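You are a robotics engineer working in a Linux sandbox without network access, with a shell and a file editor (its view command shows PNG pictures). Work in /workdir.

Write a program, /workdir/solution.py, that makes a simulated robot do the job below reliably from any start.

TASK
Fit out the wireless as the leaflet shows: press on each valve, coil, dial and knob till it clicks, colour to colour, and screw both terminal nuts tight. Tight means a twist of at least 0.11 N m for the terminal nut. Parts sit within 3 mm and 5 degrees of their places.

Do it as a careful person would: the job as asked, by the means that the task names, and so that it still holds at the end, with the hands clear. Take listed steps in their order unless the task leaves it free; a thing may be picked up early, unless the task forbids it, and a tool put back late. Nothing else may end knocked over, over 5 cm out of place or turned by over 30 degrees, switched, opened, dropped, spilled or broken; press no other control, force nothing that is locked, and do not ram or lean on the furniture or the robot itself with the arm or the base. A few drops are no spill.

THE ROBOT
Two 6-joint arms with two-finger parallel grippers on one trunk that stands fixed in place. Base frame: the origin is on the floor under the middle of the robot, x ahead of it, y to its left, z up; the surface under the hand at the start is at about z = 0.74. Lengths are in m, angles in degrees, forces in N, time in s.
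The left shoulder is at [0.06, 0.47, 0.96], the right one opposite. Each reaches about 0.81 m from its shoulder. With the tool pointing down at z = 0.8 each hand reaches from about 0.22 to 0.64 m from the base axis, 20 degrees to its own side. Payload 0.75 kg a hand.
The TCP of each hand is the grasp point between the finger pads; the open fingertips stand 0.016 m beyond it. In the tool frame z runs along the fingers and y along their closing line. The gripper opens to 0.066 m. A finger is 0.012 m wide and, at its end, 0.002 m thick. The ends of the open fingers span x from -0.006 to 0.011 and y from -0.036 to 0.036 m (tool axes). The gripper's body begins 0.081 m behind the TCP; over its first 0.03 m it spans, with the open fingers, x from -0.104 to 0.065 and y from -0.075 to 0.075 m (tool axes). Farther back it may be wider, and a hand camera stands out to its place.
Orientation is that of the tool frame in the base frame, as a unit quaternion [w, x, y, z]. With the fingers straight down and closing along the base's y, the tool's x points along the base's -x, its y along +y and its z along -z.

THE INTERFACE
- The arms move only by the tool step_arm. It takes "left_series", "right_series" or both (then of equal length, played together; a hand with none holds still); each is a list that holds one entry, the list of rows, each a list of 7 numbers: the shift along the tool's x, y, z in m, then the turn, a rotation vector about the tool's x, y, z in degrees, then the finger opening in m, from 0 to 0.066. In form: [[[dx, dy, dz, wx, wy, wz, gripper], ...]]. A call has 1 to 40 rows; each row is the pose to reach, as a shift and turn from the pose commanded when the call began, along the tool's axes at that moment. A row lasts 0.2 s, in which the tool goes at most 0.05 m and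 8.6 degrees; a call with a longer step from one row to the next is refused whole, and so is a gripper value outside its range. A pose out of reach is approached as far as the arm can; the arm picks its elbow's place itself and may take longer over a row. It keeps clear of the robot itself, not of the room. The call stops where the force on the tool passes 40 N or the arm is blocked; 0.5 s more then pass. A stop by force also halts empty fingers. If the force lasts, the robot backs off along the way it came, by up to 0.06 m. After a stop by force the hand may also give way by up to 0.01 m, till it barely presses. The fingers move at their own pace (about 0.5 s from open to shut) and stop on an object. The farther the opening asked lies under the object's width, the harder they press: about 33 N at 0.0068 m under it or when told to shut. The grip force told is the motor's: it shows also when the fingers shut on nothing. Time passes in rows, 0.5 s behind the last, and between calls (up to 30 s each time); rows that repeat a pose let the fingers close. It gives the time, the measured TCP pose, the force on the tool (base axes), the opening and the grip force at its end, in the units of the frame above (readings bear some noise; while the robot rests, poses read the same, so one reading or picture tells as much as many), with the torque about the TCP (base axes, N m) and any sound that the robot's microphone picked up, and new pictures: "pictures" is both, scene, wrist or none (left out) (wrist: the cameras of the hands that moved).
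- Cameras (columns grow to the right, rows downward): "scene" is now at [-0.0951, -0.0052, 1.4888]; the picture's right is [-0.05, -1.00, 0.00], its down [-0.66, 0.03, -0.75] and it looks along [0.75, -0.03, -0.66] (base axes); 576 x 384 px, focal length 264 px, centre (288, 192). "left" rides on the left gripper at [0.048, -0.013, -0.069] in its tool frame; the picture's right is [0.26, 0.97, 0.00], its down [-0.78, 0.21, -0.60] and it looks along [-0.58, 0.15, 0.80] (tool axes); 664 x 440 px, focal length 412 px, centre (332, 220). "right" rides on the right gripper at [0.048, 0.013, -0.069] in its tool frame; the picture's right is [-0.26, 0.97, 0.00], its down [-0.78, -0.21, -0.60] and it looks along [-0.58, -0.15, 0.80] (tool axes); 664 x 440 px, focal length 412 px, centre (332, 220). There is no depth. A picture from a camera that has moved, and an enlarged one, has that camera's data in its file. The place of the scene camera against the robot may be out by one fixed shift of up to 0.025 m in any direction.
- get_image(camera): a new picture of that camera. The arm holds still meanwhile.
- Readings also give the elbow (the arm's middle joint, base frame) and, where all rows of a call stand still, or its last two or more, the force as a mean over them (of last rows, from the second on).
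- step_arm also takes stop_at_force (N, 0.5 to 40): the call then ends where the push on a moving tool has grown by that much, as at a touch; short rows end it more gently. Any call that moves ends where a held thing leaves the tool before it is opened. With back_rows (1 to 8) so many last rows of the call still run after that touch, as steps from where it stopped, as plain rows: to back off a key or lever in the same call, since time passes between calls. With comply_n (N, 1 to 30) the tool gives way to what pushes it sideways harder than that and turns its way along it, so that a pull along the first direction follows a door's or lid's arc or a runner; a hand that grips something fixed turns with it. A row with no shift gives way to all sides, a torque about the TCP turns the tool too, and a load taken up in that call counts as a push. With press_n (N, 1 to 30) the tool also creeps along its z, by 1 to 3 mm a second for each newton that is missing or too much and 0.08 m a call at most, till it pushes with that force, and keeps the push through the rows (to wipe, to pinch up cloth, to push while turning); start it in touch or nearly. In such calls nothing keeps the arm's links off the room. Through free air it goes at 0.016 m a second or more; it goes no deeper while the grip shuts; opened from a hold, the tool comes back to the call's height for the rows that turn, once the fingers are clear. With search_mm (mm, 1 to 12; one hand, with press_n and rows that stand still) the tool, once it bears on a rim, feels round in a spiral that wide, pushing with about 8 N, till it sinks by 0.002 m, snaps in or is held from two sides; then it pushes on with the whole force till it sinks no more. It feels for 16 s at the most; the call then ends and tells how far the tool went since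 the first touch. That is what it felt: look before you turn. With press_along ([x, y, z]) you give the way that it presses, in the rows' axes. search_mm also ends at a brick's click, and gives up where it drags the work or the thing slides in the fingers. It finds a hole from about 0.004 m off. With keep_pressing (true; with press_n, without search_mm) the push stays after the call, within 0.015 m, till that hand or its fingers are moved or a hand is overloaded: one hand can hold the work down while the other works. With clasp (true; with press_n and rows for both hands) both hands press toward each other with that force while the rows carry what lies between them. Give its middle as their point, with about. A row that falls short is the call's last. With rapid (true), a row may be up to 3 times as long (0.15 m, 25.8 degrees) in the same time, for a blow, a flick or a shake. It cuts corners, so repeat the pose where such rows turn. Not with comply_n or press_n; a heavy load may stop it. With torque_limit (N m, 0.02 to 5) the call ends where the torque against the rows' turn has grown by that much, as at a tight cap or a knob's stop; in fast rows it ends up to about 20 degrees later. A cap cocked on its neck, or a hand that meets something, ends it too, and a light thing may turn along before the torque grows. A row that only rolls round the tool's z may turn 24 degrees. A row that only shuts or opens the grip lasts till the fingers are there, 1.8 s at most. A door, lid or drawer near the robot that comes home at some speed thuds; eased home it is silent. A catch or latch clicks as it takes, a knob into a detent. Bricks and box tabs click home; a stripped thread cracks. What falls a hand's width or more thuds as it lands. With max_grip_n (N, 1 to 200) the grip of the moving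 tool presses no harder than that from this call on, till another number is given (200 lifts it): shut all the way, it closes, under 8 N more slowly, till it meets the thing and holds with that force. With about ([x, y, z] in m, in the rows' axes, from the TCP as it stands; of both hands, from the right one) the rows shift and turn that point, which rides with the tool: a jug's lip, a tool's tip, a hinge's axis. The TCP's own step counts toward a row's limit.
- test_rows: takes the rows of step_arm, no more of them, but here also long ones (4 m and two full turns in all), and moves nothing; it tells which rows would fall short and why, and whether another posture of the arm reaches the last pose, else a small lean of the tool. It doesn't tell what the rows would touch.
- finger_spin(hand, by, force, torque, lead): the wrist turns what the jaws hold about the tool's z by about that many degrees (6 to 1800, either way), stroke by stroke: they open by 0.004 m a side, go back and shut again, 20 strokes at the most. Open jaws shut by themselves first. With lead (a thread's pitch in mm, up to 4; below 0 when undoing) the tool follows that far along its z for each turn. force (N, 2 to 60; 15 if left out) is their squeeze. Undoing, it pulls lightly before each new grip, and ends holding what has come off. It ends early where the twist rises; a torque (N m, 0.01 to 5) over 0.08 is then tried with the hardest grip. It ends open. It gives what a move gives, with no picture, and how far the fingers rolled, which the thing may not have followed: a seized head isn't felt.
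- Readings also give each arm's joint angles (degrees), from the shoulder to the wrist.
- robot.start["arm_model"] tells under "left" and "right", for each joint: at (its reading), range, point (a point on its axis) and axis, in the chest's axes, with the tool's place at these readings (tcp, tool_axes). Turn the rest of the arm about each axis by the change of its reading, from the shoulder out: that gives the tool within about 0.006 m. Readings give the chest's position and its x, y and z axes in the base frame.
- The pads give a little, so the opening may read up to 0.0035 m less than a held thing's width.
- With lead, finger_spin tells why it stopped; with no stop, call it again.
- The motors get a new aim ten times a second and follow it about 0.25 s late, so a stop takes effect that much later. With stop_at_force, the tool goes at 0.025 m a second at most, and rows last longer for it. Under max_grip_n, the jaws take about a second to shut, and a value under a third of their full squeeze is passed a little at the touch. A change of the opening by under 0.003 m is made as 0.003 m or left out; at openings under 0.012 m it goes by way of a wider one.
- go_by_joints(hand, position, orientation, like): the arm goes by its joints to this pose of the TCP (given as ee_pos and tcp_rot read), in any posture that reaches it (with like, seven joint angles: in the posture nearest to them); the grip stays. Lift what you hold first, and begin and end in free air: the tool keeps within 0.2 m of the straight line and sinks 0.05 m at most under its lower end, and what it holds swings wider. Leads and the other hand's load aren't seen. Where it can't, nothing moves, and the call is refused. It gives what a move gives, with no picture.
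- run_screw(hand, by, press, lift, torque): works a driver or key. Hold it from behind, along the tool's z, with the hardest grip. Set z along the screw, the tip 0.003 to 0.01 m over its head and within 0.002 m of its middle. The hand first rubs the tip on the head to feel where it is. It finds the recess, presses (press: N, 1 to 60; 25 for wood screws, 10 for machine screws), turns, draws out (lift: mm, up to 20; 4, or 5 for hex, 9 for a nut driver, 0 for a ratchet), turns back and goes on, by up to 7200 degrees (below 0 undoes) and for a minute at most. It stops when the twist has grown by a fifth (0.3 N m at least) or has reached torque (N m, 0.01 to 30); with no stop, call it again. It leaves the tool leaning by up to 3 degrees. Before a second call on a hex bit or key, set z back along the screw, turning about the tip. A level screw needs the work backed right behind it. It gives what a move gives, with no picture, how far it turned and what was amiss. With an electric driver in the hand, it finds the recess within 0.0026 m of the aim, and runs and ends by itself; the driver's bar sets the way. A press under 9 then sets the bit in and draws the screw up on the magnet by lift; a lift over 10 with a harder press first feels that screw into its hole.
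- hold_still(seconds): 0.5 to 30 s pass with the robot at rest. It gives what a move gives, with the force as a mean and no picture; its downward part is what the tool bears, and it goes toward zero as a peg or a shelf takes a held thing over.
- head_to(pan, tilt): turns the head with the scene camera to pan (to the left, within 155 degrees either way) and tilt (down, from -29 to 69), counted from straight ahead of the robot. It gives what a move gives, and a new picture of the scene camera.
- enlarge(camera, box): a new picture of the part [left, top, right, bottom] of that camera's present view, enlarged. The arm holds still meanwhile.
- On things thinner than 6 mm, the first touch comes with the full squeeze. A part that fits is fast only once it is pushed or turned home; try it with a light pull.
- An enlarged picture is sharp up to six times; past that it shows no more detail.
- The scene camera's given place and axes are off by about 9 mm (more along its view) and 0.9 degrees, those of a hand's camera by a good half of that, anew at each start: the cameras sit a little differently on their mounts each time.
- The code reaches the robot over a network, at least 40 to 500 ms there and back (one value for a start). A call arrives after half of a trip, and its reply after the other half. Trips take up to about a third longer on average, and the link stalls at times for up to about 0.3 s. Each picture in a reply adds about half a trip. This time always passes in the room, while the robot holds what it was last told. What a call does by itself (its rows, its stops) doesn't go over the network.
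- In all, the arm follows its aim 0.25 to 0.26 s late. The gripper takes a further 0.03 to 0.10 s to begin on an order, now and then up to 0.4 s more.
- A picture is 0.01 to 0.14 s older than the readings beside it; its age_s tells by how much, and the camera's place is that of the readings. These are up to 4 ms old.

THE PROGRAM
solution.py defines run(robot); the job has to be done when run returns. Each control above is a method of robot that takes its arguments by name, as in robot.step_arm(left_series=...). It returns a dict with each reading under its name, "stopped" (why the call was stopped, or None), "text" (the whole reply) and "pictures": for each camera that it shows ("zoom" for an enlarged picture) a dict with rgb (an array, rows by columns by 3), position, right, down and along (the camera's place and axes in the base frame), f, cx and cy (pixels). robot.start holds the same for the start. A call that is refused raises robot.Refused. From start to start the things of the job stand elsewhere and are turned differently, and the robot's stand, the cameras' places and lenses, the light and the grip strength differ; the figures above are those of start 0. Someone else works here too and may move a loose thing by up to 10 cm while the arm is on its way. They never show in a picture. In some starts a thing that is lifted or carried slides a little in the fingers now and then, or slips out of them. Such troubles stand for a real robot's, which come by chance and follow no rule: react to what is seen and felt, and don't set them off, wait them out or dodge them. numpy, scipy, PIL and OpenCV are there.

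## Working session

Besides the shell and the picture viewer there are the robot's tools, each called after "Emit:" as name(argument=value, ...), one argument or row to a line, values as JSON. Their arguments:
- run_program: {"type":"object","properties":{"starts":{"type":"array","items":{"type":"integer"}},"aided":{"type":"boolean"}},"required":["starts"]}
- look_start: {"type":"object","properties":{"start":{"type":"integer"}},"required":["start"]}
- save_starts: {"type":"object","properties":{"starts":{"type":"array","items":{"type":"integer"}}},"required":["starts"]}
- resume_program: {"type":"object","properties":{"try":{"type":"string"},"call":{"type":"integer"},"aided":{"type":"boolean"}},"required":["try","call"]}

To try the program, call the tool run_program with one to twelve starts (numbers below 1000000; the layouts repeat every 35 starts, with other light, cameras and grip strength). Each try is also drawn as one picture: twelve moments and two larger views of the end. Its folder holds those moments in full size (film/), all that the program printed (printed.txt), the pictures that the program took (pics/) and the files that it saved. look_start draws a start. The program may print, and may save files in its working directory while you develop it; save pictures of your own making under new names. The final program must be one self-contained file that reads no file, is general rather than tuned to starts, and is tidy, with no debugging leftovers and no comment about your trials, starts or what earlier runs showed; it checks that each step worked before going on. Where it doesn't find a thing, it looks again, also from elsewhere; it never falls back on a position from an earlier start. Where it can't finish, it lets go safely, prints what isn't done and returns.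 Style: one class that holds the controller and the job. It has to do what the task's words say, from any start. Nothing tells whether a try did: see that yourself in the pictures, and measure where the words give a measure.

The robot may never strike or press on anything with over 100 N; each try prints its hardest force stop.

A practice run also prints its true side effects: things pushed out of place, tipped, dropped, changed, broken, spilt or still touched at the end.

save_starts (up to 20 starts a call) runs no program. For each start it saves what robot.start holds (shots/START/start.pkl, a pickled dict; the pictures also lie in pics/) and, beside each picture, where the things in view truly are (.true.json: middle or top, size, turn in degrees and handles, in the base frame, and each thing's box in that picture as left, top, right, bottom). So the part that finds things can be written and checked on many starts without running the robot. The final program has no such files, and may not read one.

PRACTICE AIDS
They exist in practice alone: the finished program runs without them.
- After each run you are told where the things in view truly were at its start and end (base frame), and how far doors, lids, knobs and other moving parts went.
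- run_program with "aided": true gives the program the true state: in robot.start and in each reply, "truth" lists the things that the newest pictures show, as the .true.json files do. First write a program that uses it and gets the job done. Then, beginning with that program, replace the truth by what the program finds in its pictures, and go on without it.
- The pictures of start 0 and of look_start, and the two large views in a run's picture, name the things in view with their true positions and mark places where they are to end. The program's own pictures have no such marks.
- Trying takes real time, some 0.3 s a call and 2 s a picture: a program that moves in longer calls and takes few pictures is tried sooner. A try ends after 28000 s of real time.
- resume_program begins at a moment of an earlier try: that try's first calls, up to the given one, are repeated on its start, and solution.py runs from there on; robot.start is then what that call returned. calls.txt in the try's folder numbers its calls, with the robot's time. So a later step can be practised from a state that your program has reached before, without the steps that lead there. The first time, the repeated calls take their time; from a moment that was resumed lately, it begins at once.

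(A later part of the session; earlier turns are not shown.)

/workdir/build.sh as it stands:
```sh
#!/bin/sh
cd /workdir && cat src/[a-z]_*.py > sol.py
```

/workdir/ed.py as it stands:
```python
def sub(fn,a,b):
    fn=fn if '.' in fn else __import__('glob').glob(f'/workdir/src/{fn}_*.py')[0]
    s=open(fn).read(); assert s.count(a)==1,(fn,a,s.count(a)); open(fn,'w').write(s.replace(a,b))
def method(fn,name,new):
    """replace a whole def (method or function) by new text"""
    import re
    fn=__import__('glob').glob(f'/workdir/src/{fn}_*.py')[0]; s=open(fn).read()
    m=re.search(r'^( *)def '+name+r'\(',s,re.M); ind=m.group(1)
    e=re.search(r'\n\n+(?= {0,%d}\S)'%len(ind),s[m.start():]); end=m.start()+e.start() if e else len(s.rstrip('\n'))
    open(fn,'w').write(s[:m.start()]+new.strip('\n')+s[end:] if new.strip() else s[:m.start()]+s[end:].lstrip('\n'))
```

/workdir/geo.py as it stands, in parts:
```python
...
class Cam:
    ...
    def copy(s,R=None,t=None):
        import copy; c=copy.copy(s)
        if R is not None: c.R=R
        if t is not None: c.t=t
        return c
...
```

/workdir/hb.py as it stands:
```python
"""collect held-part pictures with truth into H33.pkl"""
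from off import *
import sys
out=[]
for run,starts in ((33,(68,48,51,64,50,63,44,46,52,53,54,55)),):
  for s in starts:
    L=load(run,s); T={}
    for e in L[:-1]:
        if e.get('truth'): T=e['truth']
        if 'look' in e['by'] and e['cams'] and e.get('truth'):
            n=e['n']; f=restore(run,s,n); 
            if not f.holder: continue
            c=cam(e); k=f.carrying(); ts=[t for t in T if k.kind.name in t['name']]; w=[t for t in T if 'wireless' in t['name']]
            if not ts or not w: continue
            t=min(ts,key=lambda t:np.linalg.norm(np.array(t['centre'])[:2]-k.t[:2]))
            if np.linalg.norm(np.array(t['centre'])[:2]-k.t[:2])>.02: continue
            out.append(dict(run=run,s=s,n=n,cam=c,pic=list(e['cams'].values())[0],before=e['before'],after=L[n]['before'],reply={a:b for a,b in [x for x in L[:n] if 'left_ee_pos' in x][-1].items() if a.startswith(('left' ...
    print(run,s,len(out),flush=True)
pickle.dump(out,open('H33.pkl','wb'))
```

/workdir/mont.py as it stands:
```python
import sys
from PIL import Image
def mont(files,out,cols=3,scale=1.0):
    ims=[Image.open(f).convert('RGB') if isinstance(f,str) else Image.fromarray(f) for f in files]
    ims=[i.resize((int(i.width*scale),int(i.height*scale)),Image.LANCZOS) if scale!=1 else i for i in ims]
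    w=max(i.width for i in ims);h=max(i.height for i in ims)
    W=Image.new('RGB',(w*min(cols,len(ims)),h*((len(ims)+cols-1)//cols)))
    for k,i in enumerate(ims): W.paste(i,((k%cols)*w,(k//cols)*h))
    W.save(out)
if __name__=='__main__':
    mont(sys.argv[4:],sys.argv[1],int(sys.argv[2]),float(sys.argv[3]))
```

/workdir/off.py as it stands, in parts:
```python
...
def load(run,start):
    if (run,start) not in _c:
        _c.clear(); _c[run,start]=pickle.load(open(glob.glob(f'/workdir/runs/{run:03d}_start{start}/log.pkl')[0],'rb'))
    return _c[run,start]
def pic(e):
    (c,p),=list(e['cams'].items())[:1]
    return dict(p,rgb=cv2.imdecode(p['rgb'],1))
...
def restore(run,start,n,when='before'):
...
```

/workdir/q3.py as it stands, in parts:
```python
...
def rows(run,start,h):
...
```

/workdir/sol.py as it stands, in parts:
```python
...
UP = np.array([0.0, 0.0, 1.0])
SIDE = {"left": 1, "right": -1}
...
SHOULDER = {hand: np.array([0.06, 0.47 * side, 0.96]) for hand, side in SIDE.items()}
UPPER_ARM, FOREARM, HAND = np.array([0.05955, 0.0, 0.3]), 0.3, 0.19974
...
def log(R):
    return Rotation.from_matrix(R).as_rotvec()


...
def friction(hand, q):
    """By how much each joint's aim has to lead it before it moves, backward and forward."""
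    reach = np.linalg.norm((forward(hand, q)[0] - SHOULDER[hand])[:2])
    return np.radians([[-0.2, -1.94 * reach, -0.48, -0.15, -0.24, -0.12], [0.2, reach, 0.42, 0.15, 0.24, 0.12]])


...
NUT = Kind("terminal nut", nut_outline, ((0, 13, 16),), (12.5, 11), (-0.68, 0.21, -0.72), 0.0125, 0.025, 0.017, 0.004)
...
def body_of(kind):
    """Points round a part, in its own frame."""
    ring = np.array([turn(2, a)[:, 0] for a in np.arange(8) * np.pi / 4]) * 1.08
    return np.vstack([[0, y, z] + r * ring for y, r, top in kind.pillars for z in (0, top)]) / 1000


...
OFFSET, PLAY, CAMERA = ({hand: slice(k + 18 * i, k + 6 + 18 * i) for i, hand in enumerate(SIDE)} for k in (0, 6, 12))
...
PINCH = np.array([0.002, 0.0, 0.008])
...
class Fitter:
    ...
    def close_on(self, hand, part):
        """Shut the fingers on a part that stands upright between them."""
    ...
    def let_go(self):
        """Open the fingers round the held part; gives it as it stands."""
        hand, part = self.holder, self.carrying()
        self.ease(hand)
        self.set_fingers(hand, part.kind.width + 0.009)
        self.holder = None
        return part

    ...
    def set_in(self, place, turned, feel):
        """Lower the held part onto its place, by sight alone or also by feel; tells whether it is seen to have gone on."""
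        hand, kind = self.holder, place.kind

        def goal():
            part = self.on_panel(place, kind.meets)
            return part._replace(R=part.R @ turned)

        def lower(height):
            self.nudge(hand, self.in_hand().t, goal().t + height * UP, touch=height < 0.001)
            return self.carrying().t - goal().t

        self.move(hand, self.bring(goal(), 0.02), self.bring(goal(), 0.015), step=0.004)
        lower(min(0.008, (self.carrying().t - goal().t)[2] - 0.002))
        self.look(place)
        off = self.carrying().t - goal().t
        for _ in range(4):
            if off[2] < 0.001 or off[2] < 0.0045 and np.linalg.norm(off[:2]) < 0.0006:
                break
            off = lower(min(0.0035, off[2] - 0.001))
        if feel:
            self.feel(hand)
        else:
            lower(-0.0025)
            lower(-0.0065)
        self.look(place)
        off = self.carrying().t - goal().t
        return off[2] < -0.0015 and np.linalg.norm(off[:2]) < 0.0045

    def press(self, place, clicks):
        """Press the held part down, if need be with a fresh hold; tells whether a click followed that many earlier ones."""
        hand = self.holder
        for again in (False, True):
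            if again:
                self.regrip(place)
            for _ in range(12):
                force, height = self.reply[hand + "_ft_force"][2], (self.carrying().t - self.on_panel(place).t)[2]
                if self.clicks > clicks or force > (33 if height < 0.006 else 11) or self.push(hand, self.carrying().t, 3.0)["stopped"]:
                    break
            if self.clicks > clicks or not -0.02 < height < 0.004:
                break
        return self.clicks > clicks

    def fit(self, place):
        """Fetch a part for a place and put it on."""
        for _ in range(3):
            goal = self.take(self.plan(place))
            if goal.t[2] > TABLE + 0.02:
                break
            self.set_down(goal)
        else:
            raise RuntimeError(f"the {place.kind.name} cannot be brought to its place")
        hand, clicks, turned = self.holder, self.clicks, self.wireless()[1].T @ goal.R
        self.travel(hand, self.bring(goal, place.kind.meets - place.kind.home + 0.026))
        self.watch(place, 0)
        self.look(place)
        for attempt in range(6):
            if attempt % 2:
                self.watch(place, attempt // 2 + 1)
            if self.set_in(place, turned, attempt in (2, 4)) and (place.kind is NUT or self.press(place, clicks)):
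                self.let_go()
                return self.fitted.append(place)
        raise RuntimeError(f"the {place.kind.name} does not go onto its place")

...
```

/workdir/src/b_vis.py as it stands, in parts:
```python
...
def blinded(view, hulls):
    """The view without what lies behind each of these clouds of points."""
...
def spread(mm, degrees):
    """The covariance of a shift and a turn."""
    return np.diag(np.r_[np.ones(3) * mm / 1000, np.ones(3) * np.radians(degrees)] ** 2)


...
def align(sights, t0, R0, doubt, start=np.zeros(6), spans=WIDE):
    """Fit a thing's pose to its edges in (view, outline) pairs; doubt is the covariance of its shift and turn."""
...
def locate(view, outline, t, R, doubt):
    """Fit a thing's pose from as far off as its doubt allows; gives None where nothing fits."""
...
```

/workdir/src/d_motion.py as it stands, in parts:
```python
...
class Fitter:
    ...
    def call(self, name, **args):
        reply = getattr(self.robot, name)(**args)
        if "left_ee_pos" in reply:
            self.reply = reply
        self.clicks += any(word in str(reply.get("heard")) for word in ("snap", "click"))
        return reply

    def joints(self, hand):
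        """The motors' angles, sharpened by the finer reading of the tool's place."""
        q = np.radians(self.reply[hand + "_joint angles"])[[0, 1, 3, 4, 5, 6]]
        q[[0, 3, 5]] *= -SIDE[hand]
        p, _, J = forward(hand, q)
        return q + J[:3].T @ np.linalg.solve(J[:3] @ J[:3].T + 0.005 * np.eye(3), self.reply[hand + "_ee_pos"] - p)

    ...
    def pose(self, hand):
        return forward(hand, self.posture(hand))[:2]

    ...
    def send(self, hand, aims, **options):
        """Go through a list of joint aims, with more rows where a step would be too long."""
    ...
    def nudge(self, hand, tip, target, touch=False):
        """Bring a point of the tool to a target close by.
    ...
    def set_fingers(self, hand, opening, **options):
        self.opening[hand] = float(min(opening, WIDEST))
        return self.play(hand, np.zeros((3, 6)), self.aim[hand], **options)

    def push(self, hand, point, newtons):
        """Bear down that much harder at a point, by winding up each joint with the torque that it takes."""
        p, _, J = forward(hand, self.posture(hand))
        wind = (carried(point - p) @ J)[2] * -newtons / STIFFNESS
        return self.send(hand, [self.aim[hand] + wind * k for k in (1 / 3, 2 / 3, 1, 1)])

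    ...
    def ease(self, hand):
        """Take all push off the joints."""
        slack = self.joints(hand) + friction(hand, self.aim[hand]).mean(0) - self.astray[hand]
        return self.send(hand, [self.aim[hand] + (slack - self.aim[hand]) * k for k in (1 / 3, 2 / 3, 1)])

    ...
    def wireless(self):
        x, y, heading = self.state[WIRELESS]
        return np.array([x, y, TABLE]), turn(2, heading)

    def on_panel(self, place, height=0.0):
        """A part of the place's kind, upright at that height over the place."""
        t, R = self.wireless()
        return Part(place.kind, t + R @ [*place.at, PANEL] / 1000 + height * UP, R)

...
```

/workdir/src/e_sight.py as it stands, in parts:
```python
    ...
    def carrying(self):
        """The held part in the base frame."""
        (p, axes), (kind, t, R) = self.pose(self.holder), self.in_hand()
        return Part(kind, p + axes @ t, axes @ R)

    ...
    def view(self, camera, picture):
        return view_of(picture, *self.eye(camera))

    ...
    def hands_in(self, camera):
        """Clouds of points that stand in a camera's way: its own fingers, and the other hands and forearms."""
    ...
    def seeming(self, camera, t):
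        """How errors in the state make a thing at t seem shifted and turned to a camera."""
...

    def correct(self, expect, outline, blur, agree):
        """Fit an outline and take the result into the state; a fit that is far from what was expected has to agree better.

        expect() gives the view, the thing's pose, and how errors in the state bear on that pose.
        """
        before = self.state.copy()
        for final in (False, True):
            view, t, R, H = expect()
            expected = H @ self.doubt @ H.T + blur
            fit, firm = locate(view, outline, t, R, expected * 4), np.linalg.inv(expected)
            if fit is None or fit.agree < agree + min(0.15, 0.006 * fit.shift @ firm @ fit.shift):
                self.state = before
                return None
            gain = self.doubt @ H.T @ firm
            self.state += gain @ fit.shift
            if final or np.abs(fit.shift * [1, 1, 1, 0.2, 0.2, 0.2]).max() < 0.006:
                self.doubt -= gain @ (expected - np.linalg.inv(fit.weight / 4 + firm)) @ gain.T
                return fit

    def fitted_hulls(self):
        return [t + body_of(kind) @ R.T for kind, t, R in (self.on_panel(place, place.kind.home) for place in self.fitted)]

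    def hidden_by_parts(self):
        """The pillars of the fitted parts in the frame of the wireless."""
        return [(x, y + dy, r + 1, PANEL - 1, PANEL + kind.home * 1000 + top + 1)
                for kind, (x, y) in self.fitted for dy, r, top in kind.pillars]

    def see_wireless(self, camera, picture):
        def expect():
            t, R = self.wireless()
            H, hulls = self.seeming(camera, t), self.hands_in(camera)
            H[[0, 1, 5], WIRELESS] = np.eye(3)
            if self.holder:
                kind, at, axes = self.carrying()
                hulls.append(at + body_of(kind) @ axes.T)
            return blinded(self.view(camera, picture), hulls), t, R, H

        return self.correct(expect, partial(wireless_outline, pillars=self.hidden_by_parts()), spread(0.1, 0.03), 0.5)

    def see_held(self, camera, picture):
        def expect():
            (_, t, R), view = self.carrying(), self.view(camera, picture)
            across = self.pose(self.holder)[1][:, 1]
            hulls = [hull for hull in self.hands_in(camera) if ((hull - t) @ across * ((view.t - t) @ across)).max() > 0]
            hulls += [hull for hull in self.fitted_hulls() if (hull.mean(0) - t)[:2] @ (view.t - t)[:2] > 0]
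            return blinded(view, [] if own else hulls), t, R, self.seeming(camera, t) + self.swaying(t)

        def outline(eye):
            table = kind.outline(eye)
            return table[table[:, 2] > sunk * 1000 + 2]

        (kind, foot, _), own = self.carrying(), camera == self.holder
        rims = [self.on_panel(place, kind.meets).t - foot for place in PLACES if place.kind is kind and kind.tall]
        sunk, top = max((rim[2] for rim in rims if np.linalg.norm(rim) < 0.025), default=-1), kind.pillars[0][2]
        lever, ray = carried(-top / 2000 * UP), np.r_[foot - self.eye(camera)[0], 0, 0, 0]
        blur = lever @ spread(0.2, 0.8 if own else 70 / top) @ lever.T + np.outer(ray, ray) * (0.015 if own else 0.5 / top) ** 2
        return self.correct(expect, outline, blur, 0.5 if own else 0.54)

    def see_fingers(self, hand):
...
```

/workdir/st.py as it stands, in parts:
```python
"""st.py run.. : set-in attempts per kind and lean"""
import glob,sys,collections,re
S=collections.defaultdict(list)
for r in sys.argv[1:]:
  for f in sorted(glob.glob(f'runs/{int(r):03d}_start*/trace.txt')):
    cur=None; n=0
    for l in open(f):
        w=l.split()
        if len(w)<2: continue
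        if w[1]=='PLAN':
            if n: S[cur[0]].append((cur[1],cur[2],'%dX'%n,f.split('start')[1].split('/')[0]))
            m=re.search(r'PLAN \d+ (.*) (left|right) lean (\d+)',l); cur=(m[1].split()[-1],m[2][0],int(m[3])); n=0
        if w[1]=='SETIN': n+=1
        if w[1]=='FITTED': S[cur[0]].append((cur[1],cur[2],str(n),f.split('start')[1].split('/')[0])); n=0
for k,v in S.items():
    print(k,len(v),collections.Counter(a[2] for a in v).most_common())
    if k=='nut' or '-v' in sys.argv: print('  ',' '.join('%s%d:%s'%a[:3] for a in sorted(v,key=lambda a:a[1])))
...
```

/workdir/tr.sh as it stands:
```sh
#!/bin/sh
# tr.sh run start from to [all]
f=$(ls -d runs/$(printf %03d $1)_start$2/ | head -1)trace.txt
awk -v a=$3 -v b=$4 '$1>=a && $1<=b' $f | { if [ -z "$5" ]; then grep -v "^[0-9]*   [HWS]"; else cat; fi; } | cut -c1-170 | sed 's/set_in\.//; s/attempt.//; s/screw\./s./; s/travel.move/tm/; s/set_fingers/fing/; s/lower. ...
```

View /workdir/v/a.png

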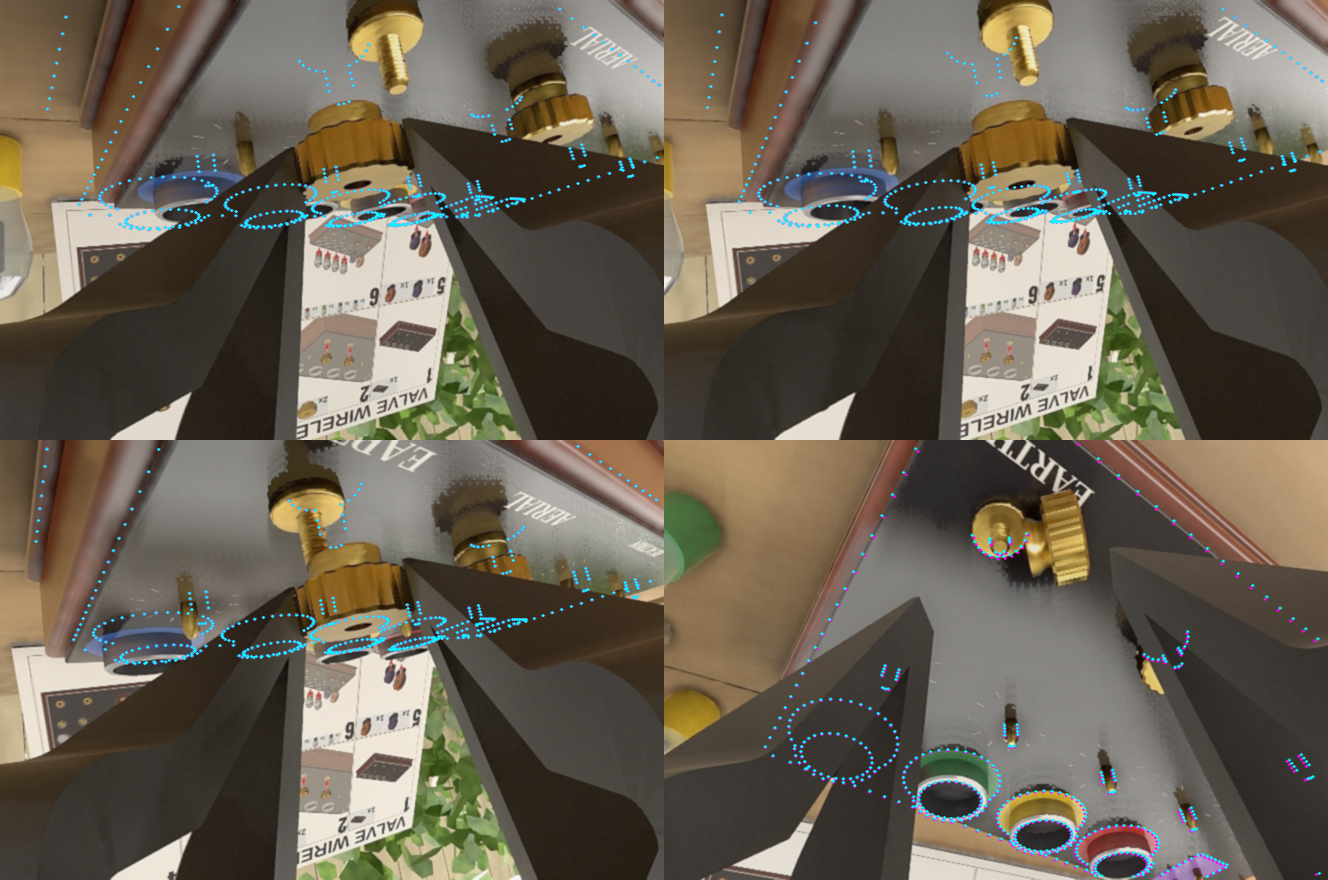

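```bash
cd /workdir && cat > jump.py <<'EOF'
"""true-minus-encoder jumps of the held part between consecutive looks, split radial/tangential"""
from off import *
import sys,re
out=[]
for d in sorted(glob.glob('runs/03[35]_start*')):
    run,s=int(d[5:8]),int(d.split('start')[1]); L=load(run,s); prev=None; rows=[]
    for e in L[:-1]:
        b=e['before']
        if not b['holder']: prev=None; continue
        if 'look' in e['by'] and e.get('truth') and e['args'].get('camera')==b['holder']:
            h=b['holder']; r=[x for x in L[:e['n']] if 'left_ee_pos' in x][-1]; p=np.array(r[h+'_ee_pos'])
            ts=[t for t in e['truth'] if b['held'][0] in t['name']]
            if not ts: continue
            t=min(ts,key=lambda t:np.linalg.norm(np.array(t['centre'])-p)); err=np.array(t['centre'])-p
            rad=(p-SHOULDER[h])*[1,1,0]; rad/=np.linalg.norm(rad); tan=np.cross(UP,rad); err=np.array([err@rad,err@tan,err[2]])*1000
            if prev is not None: rows.append((e['n'],h,b['held'][0],err-prev,r[h+'_joint angles']))
            prev=err
    a=np.array([r[3] for r in rows]); print(run,s,len(rows),'sd rad/tan/z',a.std(0),'max',abs(a).max(0))
    for r in rows:
        if abs(r[3][1])>3.5: print('     ',r)
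EOF
python jump.py
```

```text
33 44 40 sd rad/tan/z [0.9 0.8 0.6] max [2.9 3.2 1.5]
33 46 36 sd rad/tan/z [0.6 0.7 0.5] max [2.3 2.4 0.9]
33 48 34 sd rad/tan/z [0.5 1.2 0.5] max [1.1 5.3 1.5]
      (642, 'right', 'yellow valve', array([ 0.8,  5.3, -0. ]), [37.3, 62.0, 0.0, 32.7, -9.3, 50.1, 2.3])
33 50 32 sd rad/tan/z [0.4 0.5 0.9] max [1.  1.2 4.5]
33 51 35 sd rad/tan/z [0.7 0.6 1.1] max [1.7 1.8 5.3]
33 52 40 sd rad/tan/z [0.7 0.5 0.6] max [1.7 1.7 2.2]
33 53 50 sd rad/tan/z [1.1 0.7 0.9] max [3.6 2.  2.7]
33 54 25 sd rad/tan/z [0.7 0.5 0.5] max [1.9 1.5 0.9]
33 55 16 sd rad/tan/z [0.4 0.5 0.4] max [1.  0.9 1. ]
33 63 38 sd rad/tan/z [0.8 0.7 0.5] max [2.8 1.9 1.4]
33 64 34 sd rad/tan/z [0.8 0.7 0.3] max [2.8 2.9 0.9]
33 68 34 sd rad/tan/z [0.6 0.5 0.5] max [1.3 1.2 1.1]
35 100 8 sd rad/tan/z [1.4 7.6 0.4] max [ 2.5 13.2  0.7]
      (190, 'right', 'terminal nut', array([ -1.9, -13.2,   0.3]), [38.6, 24.2, 0.0, 113.5, -1.0, -1.9, 2.5])
      (197, 'right', 'terminal nut', array([ 1.2,  8.7, -0.7]), [38.0, 25.6, 0.0, 113.5, 5.5, -3.0, -4.2])
      (203, 'right', 'terminal nut', array([-1.7, -8.3,  0.5]), [39.3, 23.9, 0.0, 113.1, -0.5, -1.2, 3.2])
      (212, 'right', 'terminal nut', array([ 2.5, 11.9,  0.7]), [39.7, 25.0, 0.0, 115.3, 7.3, -7.3, -4.0])
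35 101 30 sd rad/tan/z [0.6 0.5 0.5] max [1.8 1.4 1.1]
35 102 32 sd rad/tan/z [0.4 0.5 0.5] max [1.  1.4 1. ]
35 104 32 sd rad/tan/z [0.5 0.5 0.6] max [1.6 1.  1.7]
35 84 32 sd rad/tan/z [0.5 0.4 0.4] max [1.3 1.1 1. ]
35 91 32 sd rad/tan/z [0.8 0.5 0.6] max [3.  1.1 1.7]
35 92 36 sd rad/tan/z [0.7 0.9 0.5] max [1.9 3.2 1.3]
35 93 28 sd rad/tan/z [0.6 0.5 0.5] max [1.3 1.5 1.4]
35 94 40 sd rad/tan/z [0.8 0.5 1.1] max [4.1 1.5 5.8]
35 95 30 sd rad/tan/z [0.5 0.6 0.7] max [1.3 1.4 2. ]
35 96 28 sd rad/tan/z [0.5 0.5 0.5] max [1.2 1.  1. ]
35 97 30 sd rad/tan/z [0.5 0.4 0.5] max [1.4 0.8 1.3]
```

```bash
cd /workdir && python - <<'EOF'
from off import *
L=load(35,100); f0=restore(35,100,188)
for n in (186,190,197,203,212):
    f=restore(35,100,n); f.state=f0.state.copy(); p=pic(L[n-1]); t,R=f.wireless(); c=f.carrying()
    v=blinded(f.view('right',p),f.hands_in('right')+[c.t+body_of(c.kind)@c.R.T]); out=partial(wireless_outline,pillars=f.hidden_by_parts())
    H=f.seeming('right',t)[:,PLAY['right']]
    best=[]
    for a in np.arange(-3,3.1,.25):
        x=H@np.radians([a,0,0,0,0,0]); best.append(align([(v,out)],t,R,spread(15,4),x,(8,5,4,4,4)))
    b=max(best,key=lambda b:b.agree); print(n,'%.2f'%b.agree,b.count,b.shift[:3]*1000,np.degrees(b.shift[3:]))
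    # camera motion as a screw: rotation w, point
    w=-b.shift[3:]; d=-b.shift[:3]; P,Rt=f.pose('right'); print('    tcp moves',(d+np.cross(w,P-t))*1000,'wrist moves',(d+np.cross(w,P-HAND*Rt[:,2]-t))*1000,'turn in tool',np.degrees(Rt.T@w))
for e in L[182:213]:
    if 'left_ee_pos' in e and e['n'] in(185,189,196,200,202,211): print(e['n'],np.array(e['left_ee_pos']),e['left_elbow'],e['right_elbow'],e['left_ft_force'],e['right_ft_force'])
EOF
```

```text
186 0.66 174 [0.1 0.1 0. ] [ 0. -0. -0.]
    tcp moves [-0.  -0.1  0.1] wrist moves [ 0.1 -0.1  0.1] turn in tool [-0.  0. -0.]
190 0.68 177 [-10.1  14.3   0.5] [0.3 0.2 1.5]
    tcp moves [  6.5 -11.3  -0.1] wrist moves [ 3.8 -7.6  0.1] turn in tool [1.3 0.1 0.9]
197 0.66 181 [-3.   4.9  1.2] [0.5 0.5 0.5]
    tcp moves [ 1.  -3.3 -0.8] wrist moves [-1. -1. -1.] turn in tool [ 0.9 -0.1 -0.1]
203 0.64 189 [-9.7 13.8  0.3] [0.4 0.2 1.5]
    tcp moves [  6.3 -10.8   0.1] wrist moves [ 3.6 -7.2  0.2] turn in tool [1.3 0.  0.8]
212 0.60 206 [ 2.6  1.1 -0.2] [ 0.2 -0.2 -0.4]
    tcp moves [-1.4 -1.5  1. ] wrist moves [-0.3 -1.7  1.7] turn in tool [-0.2  0.3 -0.4]
185 [0.4 0.  0.9] [0.1761, 0.322, 1.2009] [0.189, -0.3668, 1.217] [-6.8, 8.3, 0.9] [-2.1, -0.8, 4.1]
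189 [0.4 0.  0.9] [0.177, 0.3218, 1.1999] [0.1981, -0.3591, 1.2089] [-6.6, 9.0, 1.5] [-2.2, -0.9, 4.3]
196 [0.4 0.  0.9] [0.177, 0.3209, 1.2001] [0.2051, -0.3571, 1.205] [-5.3, 6.4, 1.7] [-19.5, -17.4, 22.1]
200 [0.5 0.  0.9] [0.2609, 0.307, 1.1229] [0.2051, -0.3571, 1.205] [-15.4, 12.2, -0.2] [-19.8, -18.1, 22.1]
202 [0.5 0.  0.9] [0.261, 0.307, 1.1219] [0.1959, -0.3578, 1.2101] [-13.9, 10.1, -1.6] [-0.9, 0.0, 5.0]
211 [0.5 0.  0.9] [0.2618, 0.307, 1.1218] [0.199, -0.354, 1.207] [-8.4, 7.0, -0.2] [-3.9, -6.8, 19.7]
```

```bash
cd /workdir && cat > ps.py <<'EOF'
"""ps.py run.. : force before the snap, grip force, force after easing"""
import glob,sys,re,numpy as np,collections
for r in sys.argv[1:]:
  for f in sorted(glob.glob(f'runs/{int(r):03d}_start*/trace.txt')):
    out=[]; last=0; ease=[]; kind=''
    for l in open(f):
        m=re.search(r'PLAN \d+ (.*) (left|right)',l)
        if m: kind=m[1].split()[-1][0]; last=0
        m=re.search(r'press.push \d+ F \[(.*?)\]',l)
        if m:
            z=float(m[1].split()[2])
            if 'snap' in l: out.append('%s%.0f'%(kind,max(z,last)))
            last=z
        if 'regrip.close_on' in l: out.append('R')
        m=re.search(r'finish.let_go.ease \d+ F \[(.*?)\]',l)
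        if m: ease.append(float(m[1].split()[2]))
    print(f.split('/')[1],' '.join(out),'| ease',min(ease,default=0),max(ease,default=0))
EOF
python ps.py 33 35; python - <<'EOF'
from off import *
print([ (int(d.split('start')[1]),max(e.get('left_finger_force',0) for e in pickle.load(open(d+'/log.pkl','rb')))) for d in sorted(glob.glob('runs/03[35]_start*'))])
EOF
for a in "55" "63" "68"; do n=$(grep "regrip.close_on" runs/033_start$a/trace.txt | cut -d' ' -f1); echo == $a;  ./tr.sh 33 $a $((n-9)) $((n-5)); done
```

```text
033_start44 k17 k16 k19 k24 d17 d21 c18 c20 v25 v26 v21 v25 | ease -5.9 1.5
033_start46 k19 k21 k23 k17 d18 d21 c19 c24 v15 v20 v34 v23 | ease -4.1 1.4
033_start48 k18 k25 k15 k18 d19 d21 c18 c19 v28 v20 v18 v18 | ease -5.3 1.2
033_start50 k19 k20 k22 k23 d22 d21 c25 c18 v22 v17 v18 v19 | ease -6.6 2.1
033_start51 k19 k18 k22 k21 d20 d25 c20 c17 v18 v21 v19 v25 | ease -10.3 0.7
033_start52 k16 k12 k22 k18 d21 d19 c20 c20 v18 v25 v25 v20 | ease -4.5 1.2
033_start53 k19 k22 k21 k23 d18 d22 c22 c15 v21 v25 v15 v28 | ease -6.7 7.0
033_start54 k20 k20 k24 k23 d24 d20 c18 | ease -5.5 -0.6
033_start55 R k20 k16 k23 k24 d22 d25 | ease -6.3 1.5
033_start63 k20 R k19 k21 k18 d16 d18 c12 c26 v15 v18 v21 v21 | ease -5.0 -0.1
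033_start64 k20 k24 k15 k18 d17 d16 c23 c18 v17 v21 v28 v20 | ease -5.4 0.9
033_start68 k19 k22 R k21 k23 d19 d19 c23 c18 v23 v25 v32 v18 | ease -6.1 -1.1
035_start100  | ease -2.8 1.0
035_start101 k19 k18 k24 k22 d23 d24 c18 c21 v18 v24 v24 v22 | ease -4.7 0.9
035_start102 k22 k22 k15 k21 d21 d21 c22 c15 v22 v20 v21 v17 | ease -7.2 1.4
035_start104 k20 k20 R k26 k28 d22 d24 c22 c20 v22 v24 v24 v24 | ease -5.5 0.9
035_start84 k20 k23 k24 k23 d17 d16 c22 c11 v24 v24 v26 v20 | ease -3.8 3.5
035_start91 k18 k19 k22 k24 d19 d18 c16 c18 v16 v22 v35 v24 | ease -4.5 0.9
035_start92 k18 k22 k14 k25 d18 d11 c24 c15 v24 v23 v24 v22 | ease -4.4 5.8
035_start93 k15 k24 k20 k20 d20 d17 c21 c25 v16 v22 v22 v24 | ease -4.6 2.7
035_start94 k23 k16 k17 k18 d22 d20 c17 c23 v24 v18 v18 v19 | ease -7.2 2.0
035_start95 k15 k19 k19 k25 d18 d25 c18 c19 v20 v18 v26 v21 | ease -3.3 0.3
035_start96 k18 k20 k26 k17 d22 d18 c18 c20 v22 v23 v22 v21 | ease -6.0 0.6
035_start97 k16 k18 k20 k18 d18 d20 c19 c19 v25 v20 v24 v21 | ease -4.4 1.8
[(44, 28.9), (46, 32.8), (48, 33.9), (50, 33.7), (51, 28.8), (52, 33.9), (53, 33.7), (54, 32.8), (55, 33.7), (63, 33.7), (64, 34.0), (68, 30.7), (100, 32.7), (101, 33.7), (102, 33.6), (104, 33.6), (84, 34.2), (91, 33.9), (92, 33.7), (93, 33.7), (94, 33.7), (95, 33.8), (96, 33.7), (97, 33.7)]
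== 55
266 l finish.press.push 4 F [-0.2 1.4 13.9] Tz -0.03 w 0.0246 off [-1.2 1.4 4. ] tilt 0.2 
267 l finish.press.push 4 F [4.6 -4.1 16.3] Tz 0.18 w 0.0246 off [-1.1 1.5 4. ] tilt 0.2 
268 l finish.press.push 4 F [3.8 -3. 21.1] Tz -0.12 w 0.0246 off [-1.6 1.7 3.5] tilt 0.1 
269 l finish.press.push 4 F [0.6 0.5 25.7] Tz 0.0 w 0.0246 off [-1.9 2. 2.4] tilt 0.2 
270 l finish.press.push 4 F [-4.2 5.7 2. ] Tz -0.22 w 0.0238 off [-4.4 2.4 -4.5] tilt 1.0 
270 STOP ['press', 'push', 'send'] stopped in row 4 (left hand): the force on the tool passed its limit at 40 N (the readings are from after the stop); the commanded pose
== 63
303 r finish.press.push 4 F [10.5 8.4 19.6] Tz -0.08 w 0.0244 off [-1.2 -1.3 1.3] tilt 0.5 
304 r finish.press.push 4 F [5.5 5.7 22.3] Tz -0.17 w 0.0244 off [-1.2 -1.4 1.2] tilt 0.5 
305 r finish.press.push 4 F [6.6 5.7 25.8] Tz -0.25 w 0.0244 off [-1.2 -1.5 1. ] tilt 0.7 
306 r finish.press.push 4 F [15.7 12.9 31.5] Tz -0.1 w 0.0244 off [-1.1 -1.6 1. ] tilt 0.7 
307 r finish.press.push 4 F [2. 0.1 1.4] Tz 0.05 w 0.0244 off [-1.9 -0.8 1.3] tilt 0.7 
307 STOP ['press', 'push', 'send'] stopped in row 3 (right hand): the force on the tool passed its limit at 40 N (the readings are from after the stop); the commanded pos
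== 68
408 r finish.press.push 4 F [3.5 2.8 20.1] Tz -0.03 w 0.0243 off [-1.8 -0.9 2.6] tilt 0.5 
409 r finish.press.push 4 F [12.2 7. 22.4] Tz 0.0 w 0.0243 off [-1.7 -0.9 2.5] tilt 0.6 
410 r finish.press.push 4 F [3.7 2.8 25.8] Tz -0.05 w 0.0243 off [-1.4 -1. 2.5] tilt 0.5 
411 r finish.press.push 4 F [14.3 8.6 30.3] Tz -0.04 w 0.0243 off [-2.1 -1.3 1.9] tilt 0.7 
412 r finish.press.push 4 F [-0.3 1. 1.5] Tz 0.08 w 0.0232 off [-5.6 -3.3 -4.4] tilt 1.8 
412 STOP ['press', 'push', 'send'] stopped in row 4 (right hand): the force on the tool passed its limit at 48 N (the readings are from after the stop); the commanded pos
```

```bash
cd /workdir && for f in runs/03[35]_start*/trace.txt; do grep -B1 "SETIN terminal_nut" $f | grep -v "^--" | paste - - | sed -E 's/.*LOOK \[([^]]*)\] tilt ([0-9.]+) true \[([^]]*)\] tilt ([0-9]+).*nut (sight|feel) (True|False)/\1 | \3 | \4 \5 \6/' | tr -s ' ' | awk '{printf "%s/%s%s ", $3, $7, substr($NF,1,1)}'; done; echo; python st.py 35
```

```text
10.3/10.T 16.4/16.F 10.1/10.T 17.3/17.F 10.2/10.T 16.9/16.F 10.4/10.T 10.4/10.T 10.6/10.T 17.5/16.F 10.3/10.T 10.4/11.T 17.3/17.F 17.1/17.F 10.3/10.T 10.7/10.T 10.6/10.T 16.8/10.F 17.5/17.F 10.3/10.T 17.4/17.F 17.1/17.F 13.2/6.T 10.4/10.T 11.9/11.T 10.2/10.T 10.5/10.T 12.2/13.T 10.3/10.T 16./13.F 10.1/10.T 10.4/10.T 16.1/15.F 10.2/10.T 16.7/16.F 13.8/13.T 10.9/10.T 17.3/17.F 11.9/11.T 11.6/11.F 15.4/17.T 10.4/10.T 10.4/10.T 10.3/10.T 11./10.T 10.5/10.T 10.1/10.T 17.2/15.F 10.8/10.T 10.6/10.T 10.9/10.T 10.9/10.T 12.7/12.T 16.7/14.F 12./10.T 10.1/10.T 10.3/10.T 17.3/17.F 17./17.F 10./10.T 10.7/10.T 10.5/10.T 10.3/10.T 10.4/10.T 10.4/10.T 10.6/10.T 11.5/12.T 
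nut 24 [('1', 19), ('2', 4), ('3', 1)]
   r3:1 r6:1 r6:1 r12:1 r12:1 r12:1 r12:2 r12:1 r12:1 r18:1 r21:2 r21:1 r39:1 r42:2 l45:2 l45:1 l45:1 l48:3 l51:1 l51:1 l51:1 l51:1 l51:1 l51:1
knob 44 [('1', 42), ('2', 2)]
   r36:2(s104) l45:2(s84)
dial 22 [('1', 17), ('2', 5)]
   l12:2(s102) l24:2(s95) l27:2(s94) l39:2(s92) l42:2(s94)
coil 22 [('1', 21), ('2', 1)]
   l60:2(s92)
valve 44 [('1', 36), ('2', 7), ('3', 1)]
   r27:2(s104) r36:2(s102) r42:2(s101) r42:2(s94) r48:3(s91) r48:2(s94) r57:2(s92) r60:2(s97)
```

```bash
cd /workdir && cp -r src src_035 && python - <<'EOF'
from ed import *
sub('d','''        self.clicks += any(word in str(reply.get("heard")) for word in ("snap", "click"))
''','''        heard = str(reply.get("heard"))
        self.clicks += ("snap" in heard or "click" in heard) - ("pop" in heard)
''')
method('d','ease','''
    def ease(self, hand, share=1.0):
        """Take that share of the push off the joints."""
        back = self.joints(hand) + friction(hand, self.aim[hand]).mean(0) - self.astray[hand] - self.aim[hand]
        return self.send(hand, [self.aim[hand] + back * share * k for k in (1 / 3, 2 / 3, 1)])
''')
sub('h','''        self.ease(hand)
        self.set_fingers(hand, part.kind.width + 0.009)''','''        self.ease(hand, 0.8)
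        self.set_fingers(hand, part.kind.width + 0.009)''')
method('h','regrip','''
    def regrip(self, hand, place):
        """Take a fresh hold of the part that sits loose on a place."""
        part = self.on_panel(place, place.kind.home + 0.001)
        self.ease(hand)
        for _ in range(2):
            self.nudge(hand, PINCH, part.t + (part.kind.grip + 0.003) * UP)
        self.close_on(hand, part)
''')
method('h','press','''
    def press(self, place, clicks):
        """Press the held part home and let go, if need be with fresh holds; tells whether a click followed that many earlier ones."""
        hand = self.holder
        for _ in range(3):
            for _ in range(12):
                force, height = self.reply[hand + "_ft_force"][2], (self.carrying().t - self.on_panel(place).t)[2]
                if self.clicks > clicks or force > (33 if height < 0.006 else 14) or self.push(hand, self.carrying().t, 3.0)["stopped"]:
                    break
            if self.clicks <= clicks and not -0.02 < height < 0.004:
                break
            self.let_go()
            if self.clicks > clicks:
                return True
            self.regrip(hand, place)
        return False
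''')
sub('h','''            if self.set_in(place, turned, attempt in (2, 4)) and (place.kind is NUT or self.press(place, clicks)):
                self.let_go()
                return self.fitted.append(place)
''','''            if self.set_in(place, turned, attempt in (2, 4)) and (self.let_go() if place.kind is NUT else self.press(place, clicks)):
                return self.fitted.append(place)
''')
sub('h',"return off[2] < -0.0015 and","return off[2] < (-0.003 if kind is NUT else -0.0015) and")
method('e','correct','''
    def correct(self, expect, outline, blur, agree):
        """Fit an outline and take the result into the state; a fit that is far from what was expected has to agree better.

        expect() gives the view, the thing's pose, and how errors in the state bear on that pose.
        """
        before = self.state.copy()
        for final in (False, True):
            view, t, R, H = expect()
            expected = H @ self.doubt @ H.T + blur
            fit, firm = locate(view, outline, t, R, expected * 4), np.linalg.inv(expected)
            if fit is None or fit.agree < agree + min(0.15, 0.006 * fit.shift @ firm @ fit.shift):
                self.state = before
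                return None
            gain = self.doubt @ H.T @ firm
            self.state += gain @ fit.shift
            if final or np.abs(fit.shift * [1, 1, 1, 0.2, 0.2, 0.2]).max() < 0.006:
                self.doubt -= gain @ (expected - np.linalg.inv(fit.weight / 4 + firm)) @ gain.T
                return fit

    def allowing_backlash(self, hand, see):
        """Where see() fits nothing, try whether a clear fit comes if the hand's joints have gone through their backlash."""
        fit, before = see(), (self.state.copy(), self.doubt.copy())
        if fit is None and hand in SIDE:
            self.doubt[PLAY[hand], PLAY[hand]] += np.diag(BACKLASH**2)
            fit = see()
            if fit is None or fit.agree < 0.52 + 5 / fit.count:
                fit, (self.state, self.doubt) = None, before
        return fit
''')
sub('e','''        return self.correct(expect, partial(wireless_outline, pillars=self.hidden_by_parts()), spread(0.1, 0.03), 0.5)
''','''        outline = partial(wireless_outline, pillars=self.hidden_by_parts())
        return self.allowing_backlash(camera, partial(self.correct, expect, outline, spread(0.1, 0.03), 0.5))
''')
sub('e','''        return self.correct(expect, outline, blur, 0.5 if own else 0.54)
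''','''        see = partial(self.correct, expect, outline, blur, 0.5 if own else 0.54)
        return see() if own else self.allowing_backlash(self.holder, see)
''')
sub('d',"PINCH = ","BACKLASH = np.radians([0.9, 0.3, 0.3, 1.2, 1.2, 0.8])\nPINCH = ")
EOF
./build.sh; sed -i 's/for run,starts in ((33,(68,48,51,64,50,63,44,46,52,53,54,55)),):/for run,starts in ((35,(100,91,92,93,94,95,96,97,101,102,104,84)),):/; s/H33.pkl/H35.pkl/' hb.py; python hb.py | tail -1; rm H.pkl; export OMP_NUM_THREADS=1 OPENBLAS_NUM_THREADS=1; LIM=2.4 python lb.py;  HF=H35.pkl LIM=2.4 python lb.py
```

```text
35 84 1245
('coil', 'in') 23 mean [ 0.14  0.23 -0.27  0.16] sd [0.52 0.61 0.3  0.33] >2: 0
('coil', 'over') 47 mean [ 0.17  0.42 -0.37  0.01] sd [0.52 0.61 0.29 0.34] >2: 1
('dial', 'in') 28 mean [-0.36  0.09  0.58 -0.41] sd [0.7  0.54 0.47 0.6 ] >2: 0
('dial', 'over') 58 mean [-0.25 -0.04  0.07 -0.32] sd [0.75 0.59 0.57 0.46] >2: 1
('knob', 'in') 48 mean [ 0.08  0.11  0.33 -0.57] sd [0.58 0.45 0.35 0.79] >2: 0
('knob', 'over') 96 mean [ 0.17  0.17  0.39 -0.43] sd [0.59 0.43 0.29 1.03] >2: 0
('nut', 'in') 26 mean [-0.44  0.12  0.52  0.19] sd [1.07 1.44 0.79 1.52] >2: 1
('nut', 'over') 73 mean [-0.23  0.1   0.28 -0.58] sd [0.63 0.58 0.37 0.9 ] >2: 1
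('valve', 'in') 52 mean [ 0.51 -0.34  0.01  0.09] sd [0.93 0.79 0.55 0.47] >2: 7
('valve', 'over') 118 mean [ 0.31 -0.06  0.08  0.  ] sd [0.98 0.78 0.49 0.72] >2: 5
33 48 610 red valve err [ 2.4 -1.1 -0. ] true [-0.1  0.3 -7.8] tilt 1.6/1 r W- H0.76/65 l W0.79 H- s W0.84 H-
33 51 585 red valve err [ 2.6 -1.9 -1. ] true [-2.   3.7  6. ] tilt 0.7/3 r W- H0.70/40 l W0.53 H0.76/77 s W0.80 H-
33 63 552 red valve err [ 3.2 -2.  -1.7] true [-7.8 -0.4 14. ] tilt 2.2/1 r W- H0.77/68 l W0.67 H0.71/80 s W0.78 H-
33 52 182 terminal nut err [-4.9  6.8  4.2] true [ 0.1  0.3 -7. ] tilt 0.4/0 r W0.76 H0.70/92 l W0.76 H0.70/29
('coil', 'in') 22 mean [ 0.37  0.5  -0.51  0.2 ] sd [0.76 0.49 0.24 0.34] >2: 0
('coil', 'over') 46 mean [ 0.33  0.7  -0.46  0.13] sd [0.74 0.68 0.31 0.39] >2: 1
('dial', 'in') 24 mean [-0.12  0.93  0.15 -0.39] sd [0.69 2.41 1.25 0.8 ] >2: 2
('dial', 'over') 52 mean [ 0.06  0.25 -0.2  -0.5 ] sd [0.89 1.45 0.87 0.72] >2: 3
('knob', 'in') 44 mean [-0.05  0.02  0.38 -0.47] sd [0.6  0.45 0.35 0.77] >2: 0
('knob', 'over') 92 mean [ 0.12  0.12  0.38 -0.38] sd [0.59 0.5  0.3  0.87] >2: 0
('nut', 'in') 24 mean [-0.18  0.06  0.3   0.37] sd [0.7  0.34 0.32 0.51] >2: 1
('nut', 'over') 60 mean [-0.2   0.18  0.38 -0.41] sd [1.05 1.51 0.72 0.52] >2: 1
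('valve', 'in') 46 mean [ 0.57 -0.29 -0.06  0.04] sd [1.81 1.51 0.86 0.43] >2: 2
('valve', 'over') 104 mean [0.09 0.   0.17 0.06] sd [0.71 0.67 0.34 0.47] >2: 3
35 100 190 terminal nut err [-6.7 11.2  5.3] true [  7.6 -12.    5. ] tilt 0.6/1 r W- H0.76/106 l W0.79 H0.83/41 s W0.81 H-
35 92 596 yellow valve err [11.6 -9.1 -5.2] true [ 1.9  0.7 -1.8] tilt 1.0/1 r W- H0.72/47 l W0.76 H0.64/74 s W0.81 H-
35 92 603 yellow valve err [-2.7 -0.5  0.8] true [ 5.9 -5.2  5. ] tilt 1.0/1 r W- H0.72/47 l W0.69 H0.79/105 s W0.78 H-
35 94 610 red valve err [ 1.1 -2.8 -0.5] true [ 1.1  2.6 -6. ] tilt 2.0/2 r W- H0.77/70 l W0.80 H0.71/65 s W0.79 H-
35 97 381 dial err [ 0.   9.8 -4.4] true [-1.3  1.4  8.2] tilt 1.4/1 l W0.70 H0.70/96 r W0.77 H0.60/95
35 97 386 dial err [ 0.7  6.4 -2.4] true [ 0.7 -0.6 -4.5] tilt 2.1/1 l W0.71 H0.69/96 r W0.76 H0.58/95
35 102 409 dial err [ 0.9 10.5 -4.7] true [ 0.3 -0.  -2.8] tilt 2.5/1 l W0.72 H0.68/96 r W0.78 H0.69/86
```

```bash
cd /workdir && HF=H35.pkl python lv.py 100:190 92:597 97:382 102:410 | awk '!s[$0]++' | cut -c1-130
```

```text
100 190 right W
    n 209 plain 0.19 [-5.5  3.5 -0.4] fit 0.19/186 [-5.5  3.5 -0.4] [-0.4 -0.2  1.5] m2 13.1
    n 209 plain 0.22 [-11.5   4.1   1.6] fit 0.22/181 [-11.5   4.1   1.6] [-0.2 -0.3  1.3] m2 6.3
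  H
    n 106 plain 0.76 [-1.1 -0.8  0.6] fit 0.76/106 [-1.1 -0.8  0.6] [ 0.1 -0.3  0. ] m2 0.1
92 596 right W
    n 0 plain 0.00 [0. 0. 0.] fit
    n 47 plain 0.72 [-0.5 -1.4 -0.2] fit 0.72/47 [-0.7 -1.5 -0.1] [-1.6  0.6 -0. ] m2 0.2
92 597 left W
    n 173 plain 0.76 [-0.1  0.2 -0.2] fit 0.76/172 [-0.1  0.2 -0.2] [ 0.1  0.1 -0.1] m2 0.2
    n 71 plain 0.61 [ 6.3 -4.9 -2.3] fit 0.61/71 [ 6.3 -4.9 -2.3] [ 0.7  0.8 -0.5] m2 5.0
    n 71 plain 0.62 [12.4 -8.4 -4.8] fit 0.62/72 [12.6 -8.5 -4.9] [ 1.1 -0.  -1.2] m2 2.5
    n 74 plain 0.63 [ 2.3 -1.3 -1.3] fit 0.64/74 [ 4.7 -2.6 -2.2] [ 0.3 -0.2 -0.3] m2 0.4
97 381 left W
    n 183 plain 0.69 [ 0.3 -0.  -0. ] fit 0.70/181 [ 0.2 -0.   0. ] [-0.1 -0.  -0.2] m2 0.4
    n 96 plain 0.70 [-1.9  1.   1.5] fit 0.70/96 [-1.9  1.   1.5] [-0.7 -0.2 -0. ] m2 0.3
97 382 right W
    n 103 plain 0.77 [ 0.5 -1.3  0.8] fit 0.77/102 [ 0.5 -1.3  0.8] [-0.  -0.3  0.3] m2 1.6
    n 95 plain 0.58 [-0.3 11.7 -4.8] fit 0.58/96 [-0.2 11.1 -4.6] [ 0.5 -0.1 -0.1] m2 2.5
    n 95 plain 0.59 [-0.3 12.4 -5. ] fit 0.59/95 [-0.3 12.4 -5. ] [0.9 0.2 0.3] m2 0.6
    n 95 plain 0.59 [-0.9  8.7 -3.6] fit 0.60/95 [-0.9  8.3 -3.4] [0.6 0.1 0.1] m2 0.3
102 409 left W
    n 200 plain 0.72 [ 0.3  0.1 -0.4] fit 0.72/200 [ 0.3  0.1 -0.4] [-0.  -0.  -0.1] m2 0.4
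    n 96 plain 0.68 [-2.   1.   1.5] fit 0.68/96 [-2.   1.   1.5] [-0.5  0.  -0. ] m2 0.4
102 410 right W
    n 95 plain 0.78 [-0.2 -0.5  0.1] fit 0.78/97 [-0.1 -0.6  0.1] [ 0.  -0.2  0.1] m2 1.0
    n 88 plain 0.68 [ 0.2 15.1 -6.4] fit 0.68/97 [ 0.3 14.8 -6.3] [0.7 1.2 0.5] m2 9.9
    n 88 plain 0.68 [ 0.2 15.8 -6.6] fit 0.68/97 [ 0.2 15.7 -6.6] [1.1 1.3 0.5] m2 0.8
    n 86 plain 0.69 [-1.   5.9 -2.9] fit 0.69/86 [-1.   5.8 -2.9] [-0.4 -0.2  0.1] m2 0.2
```

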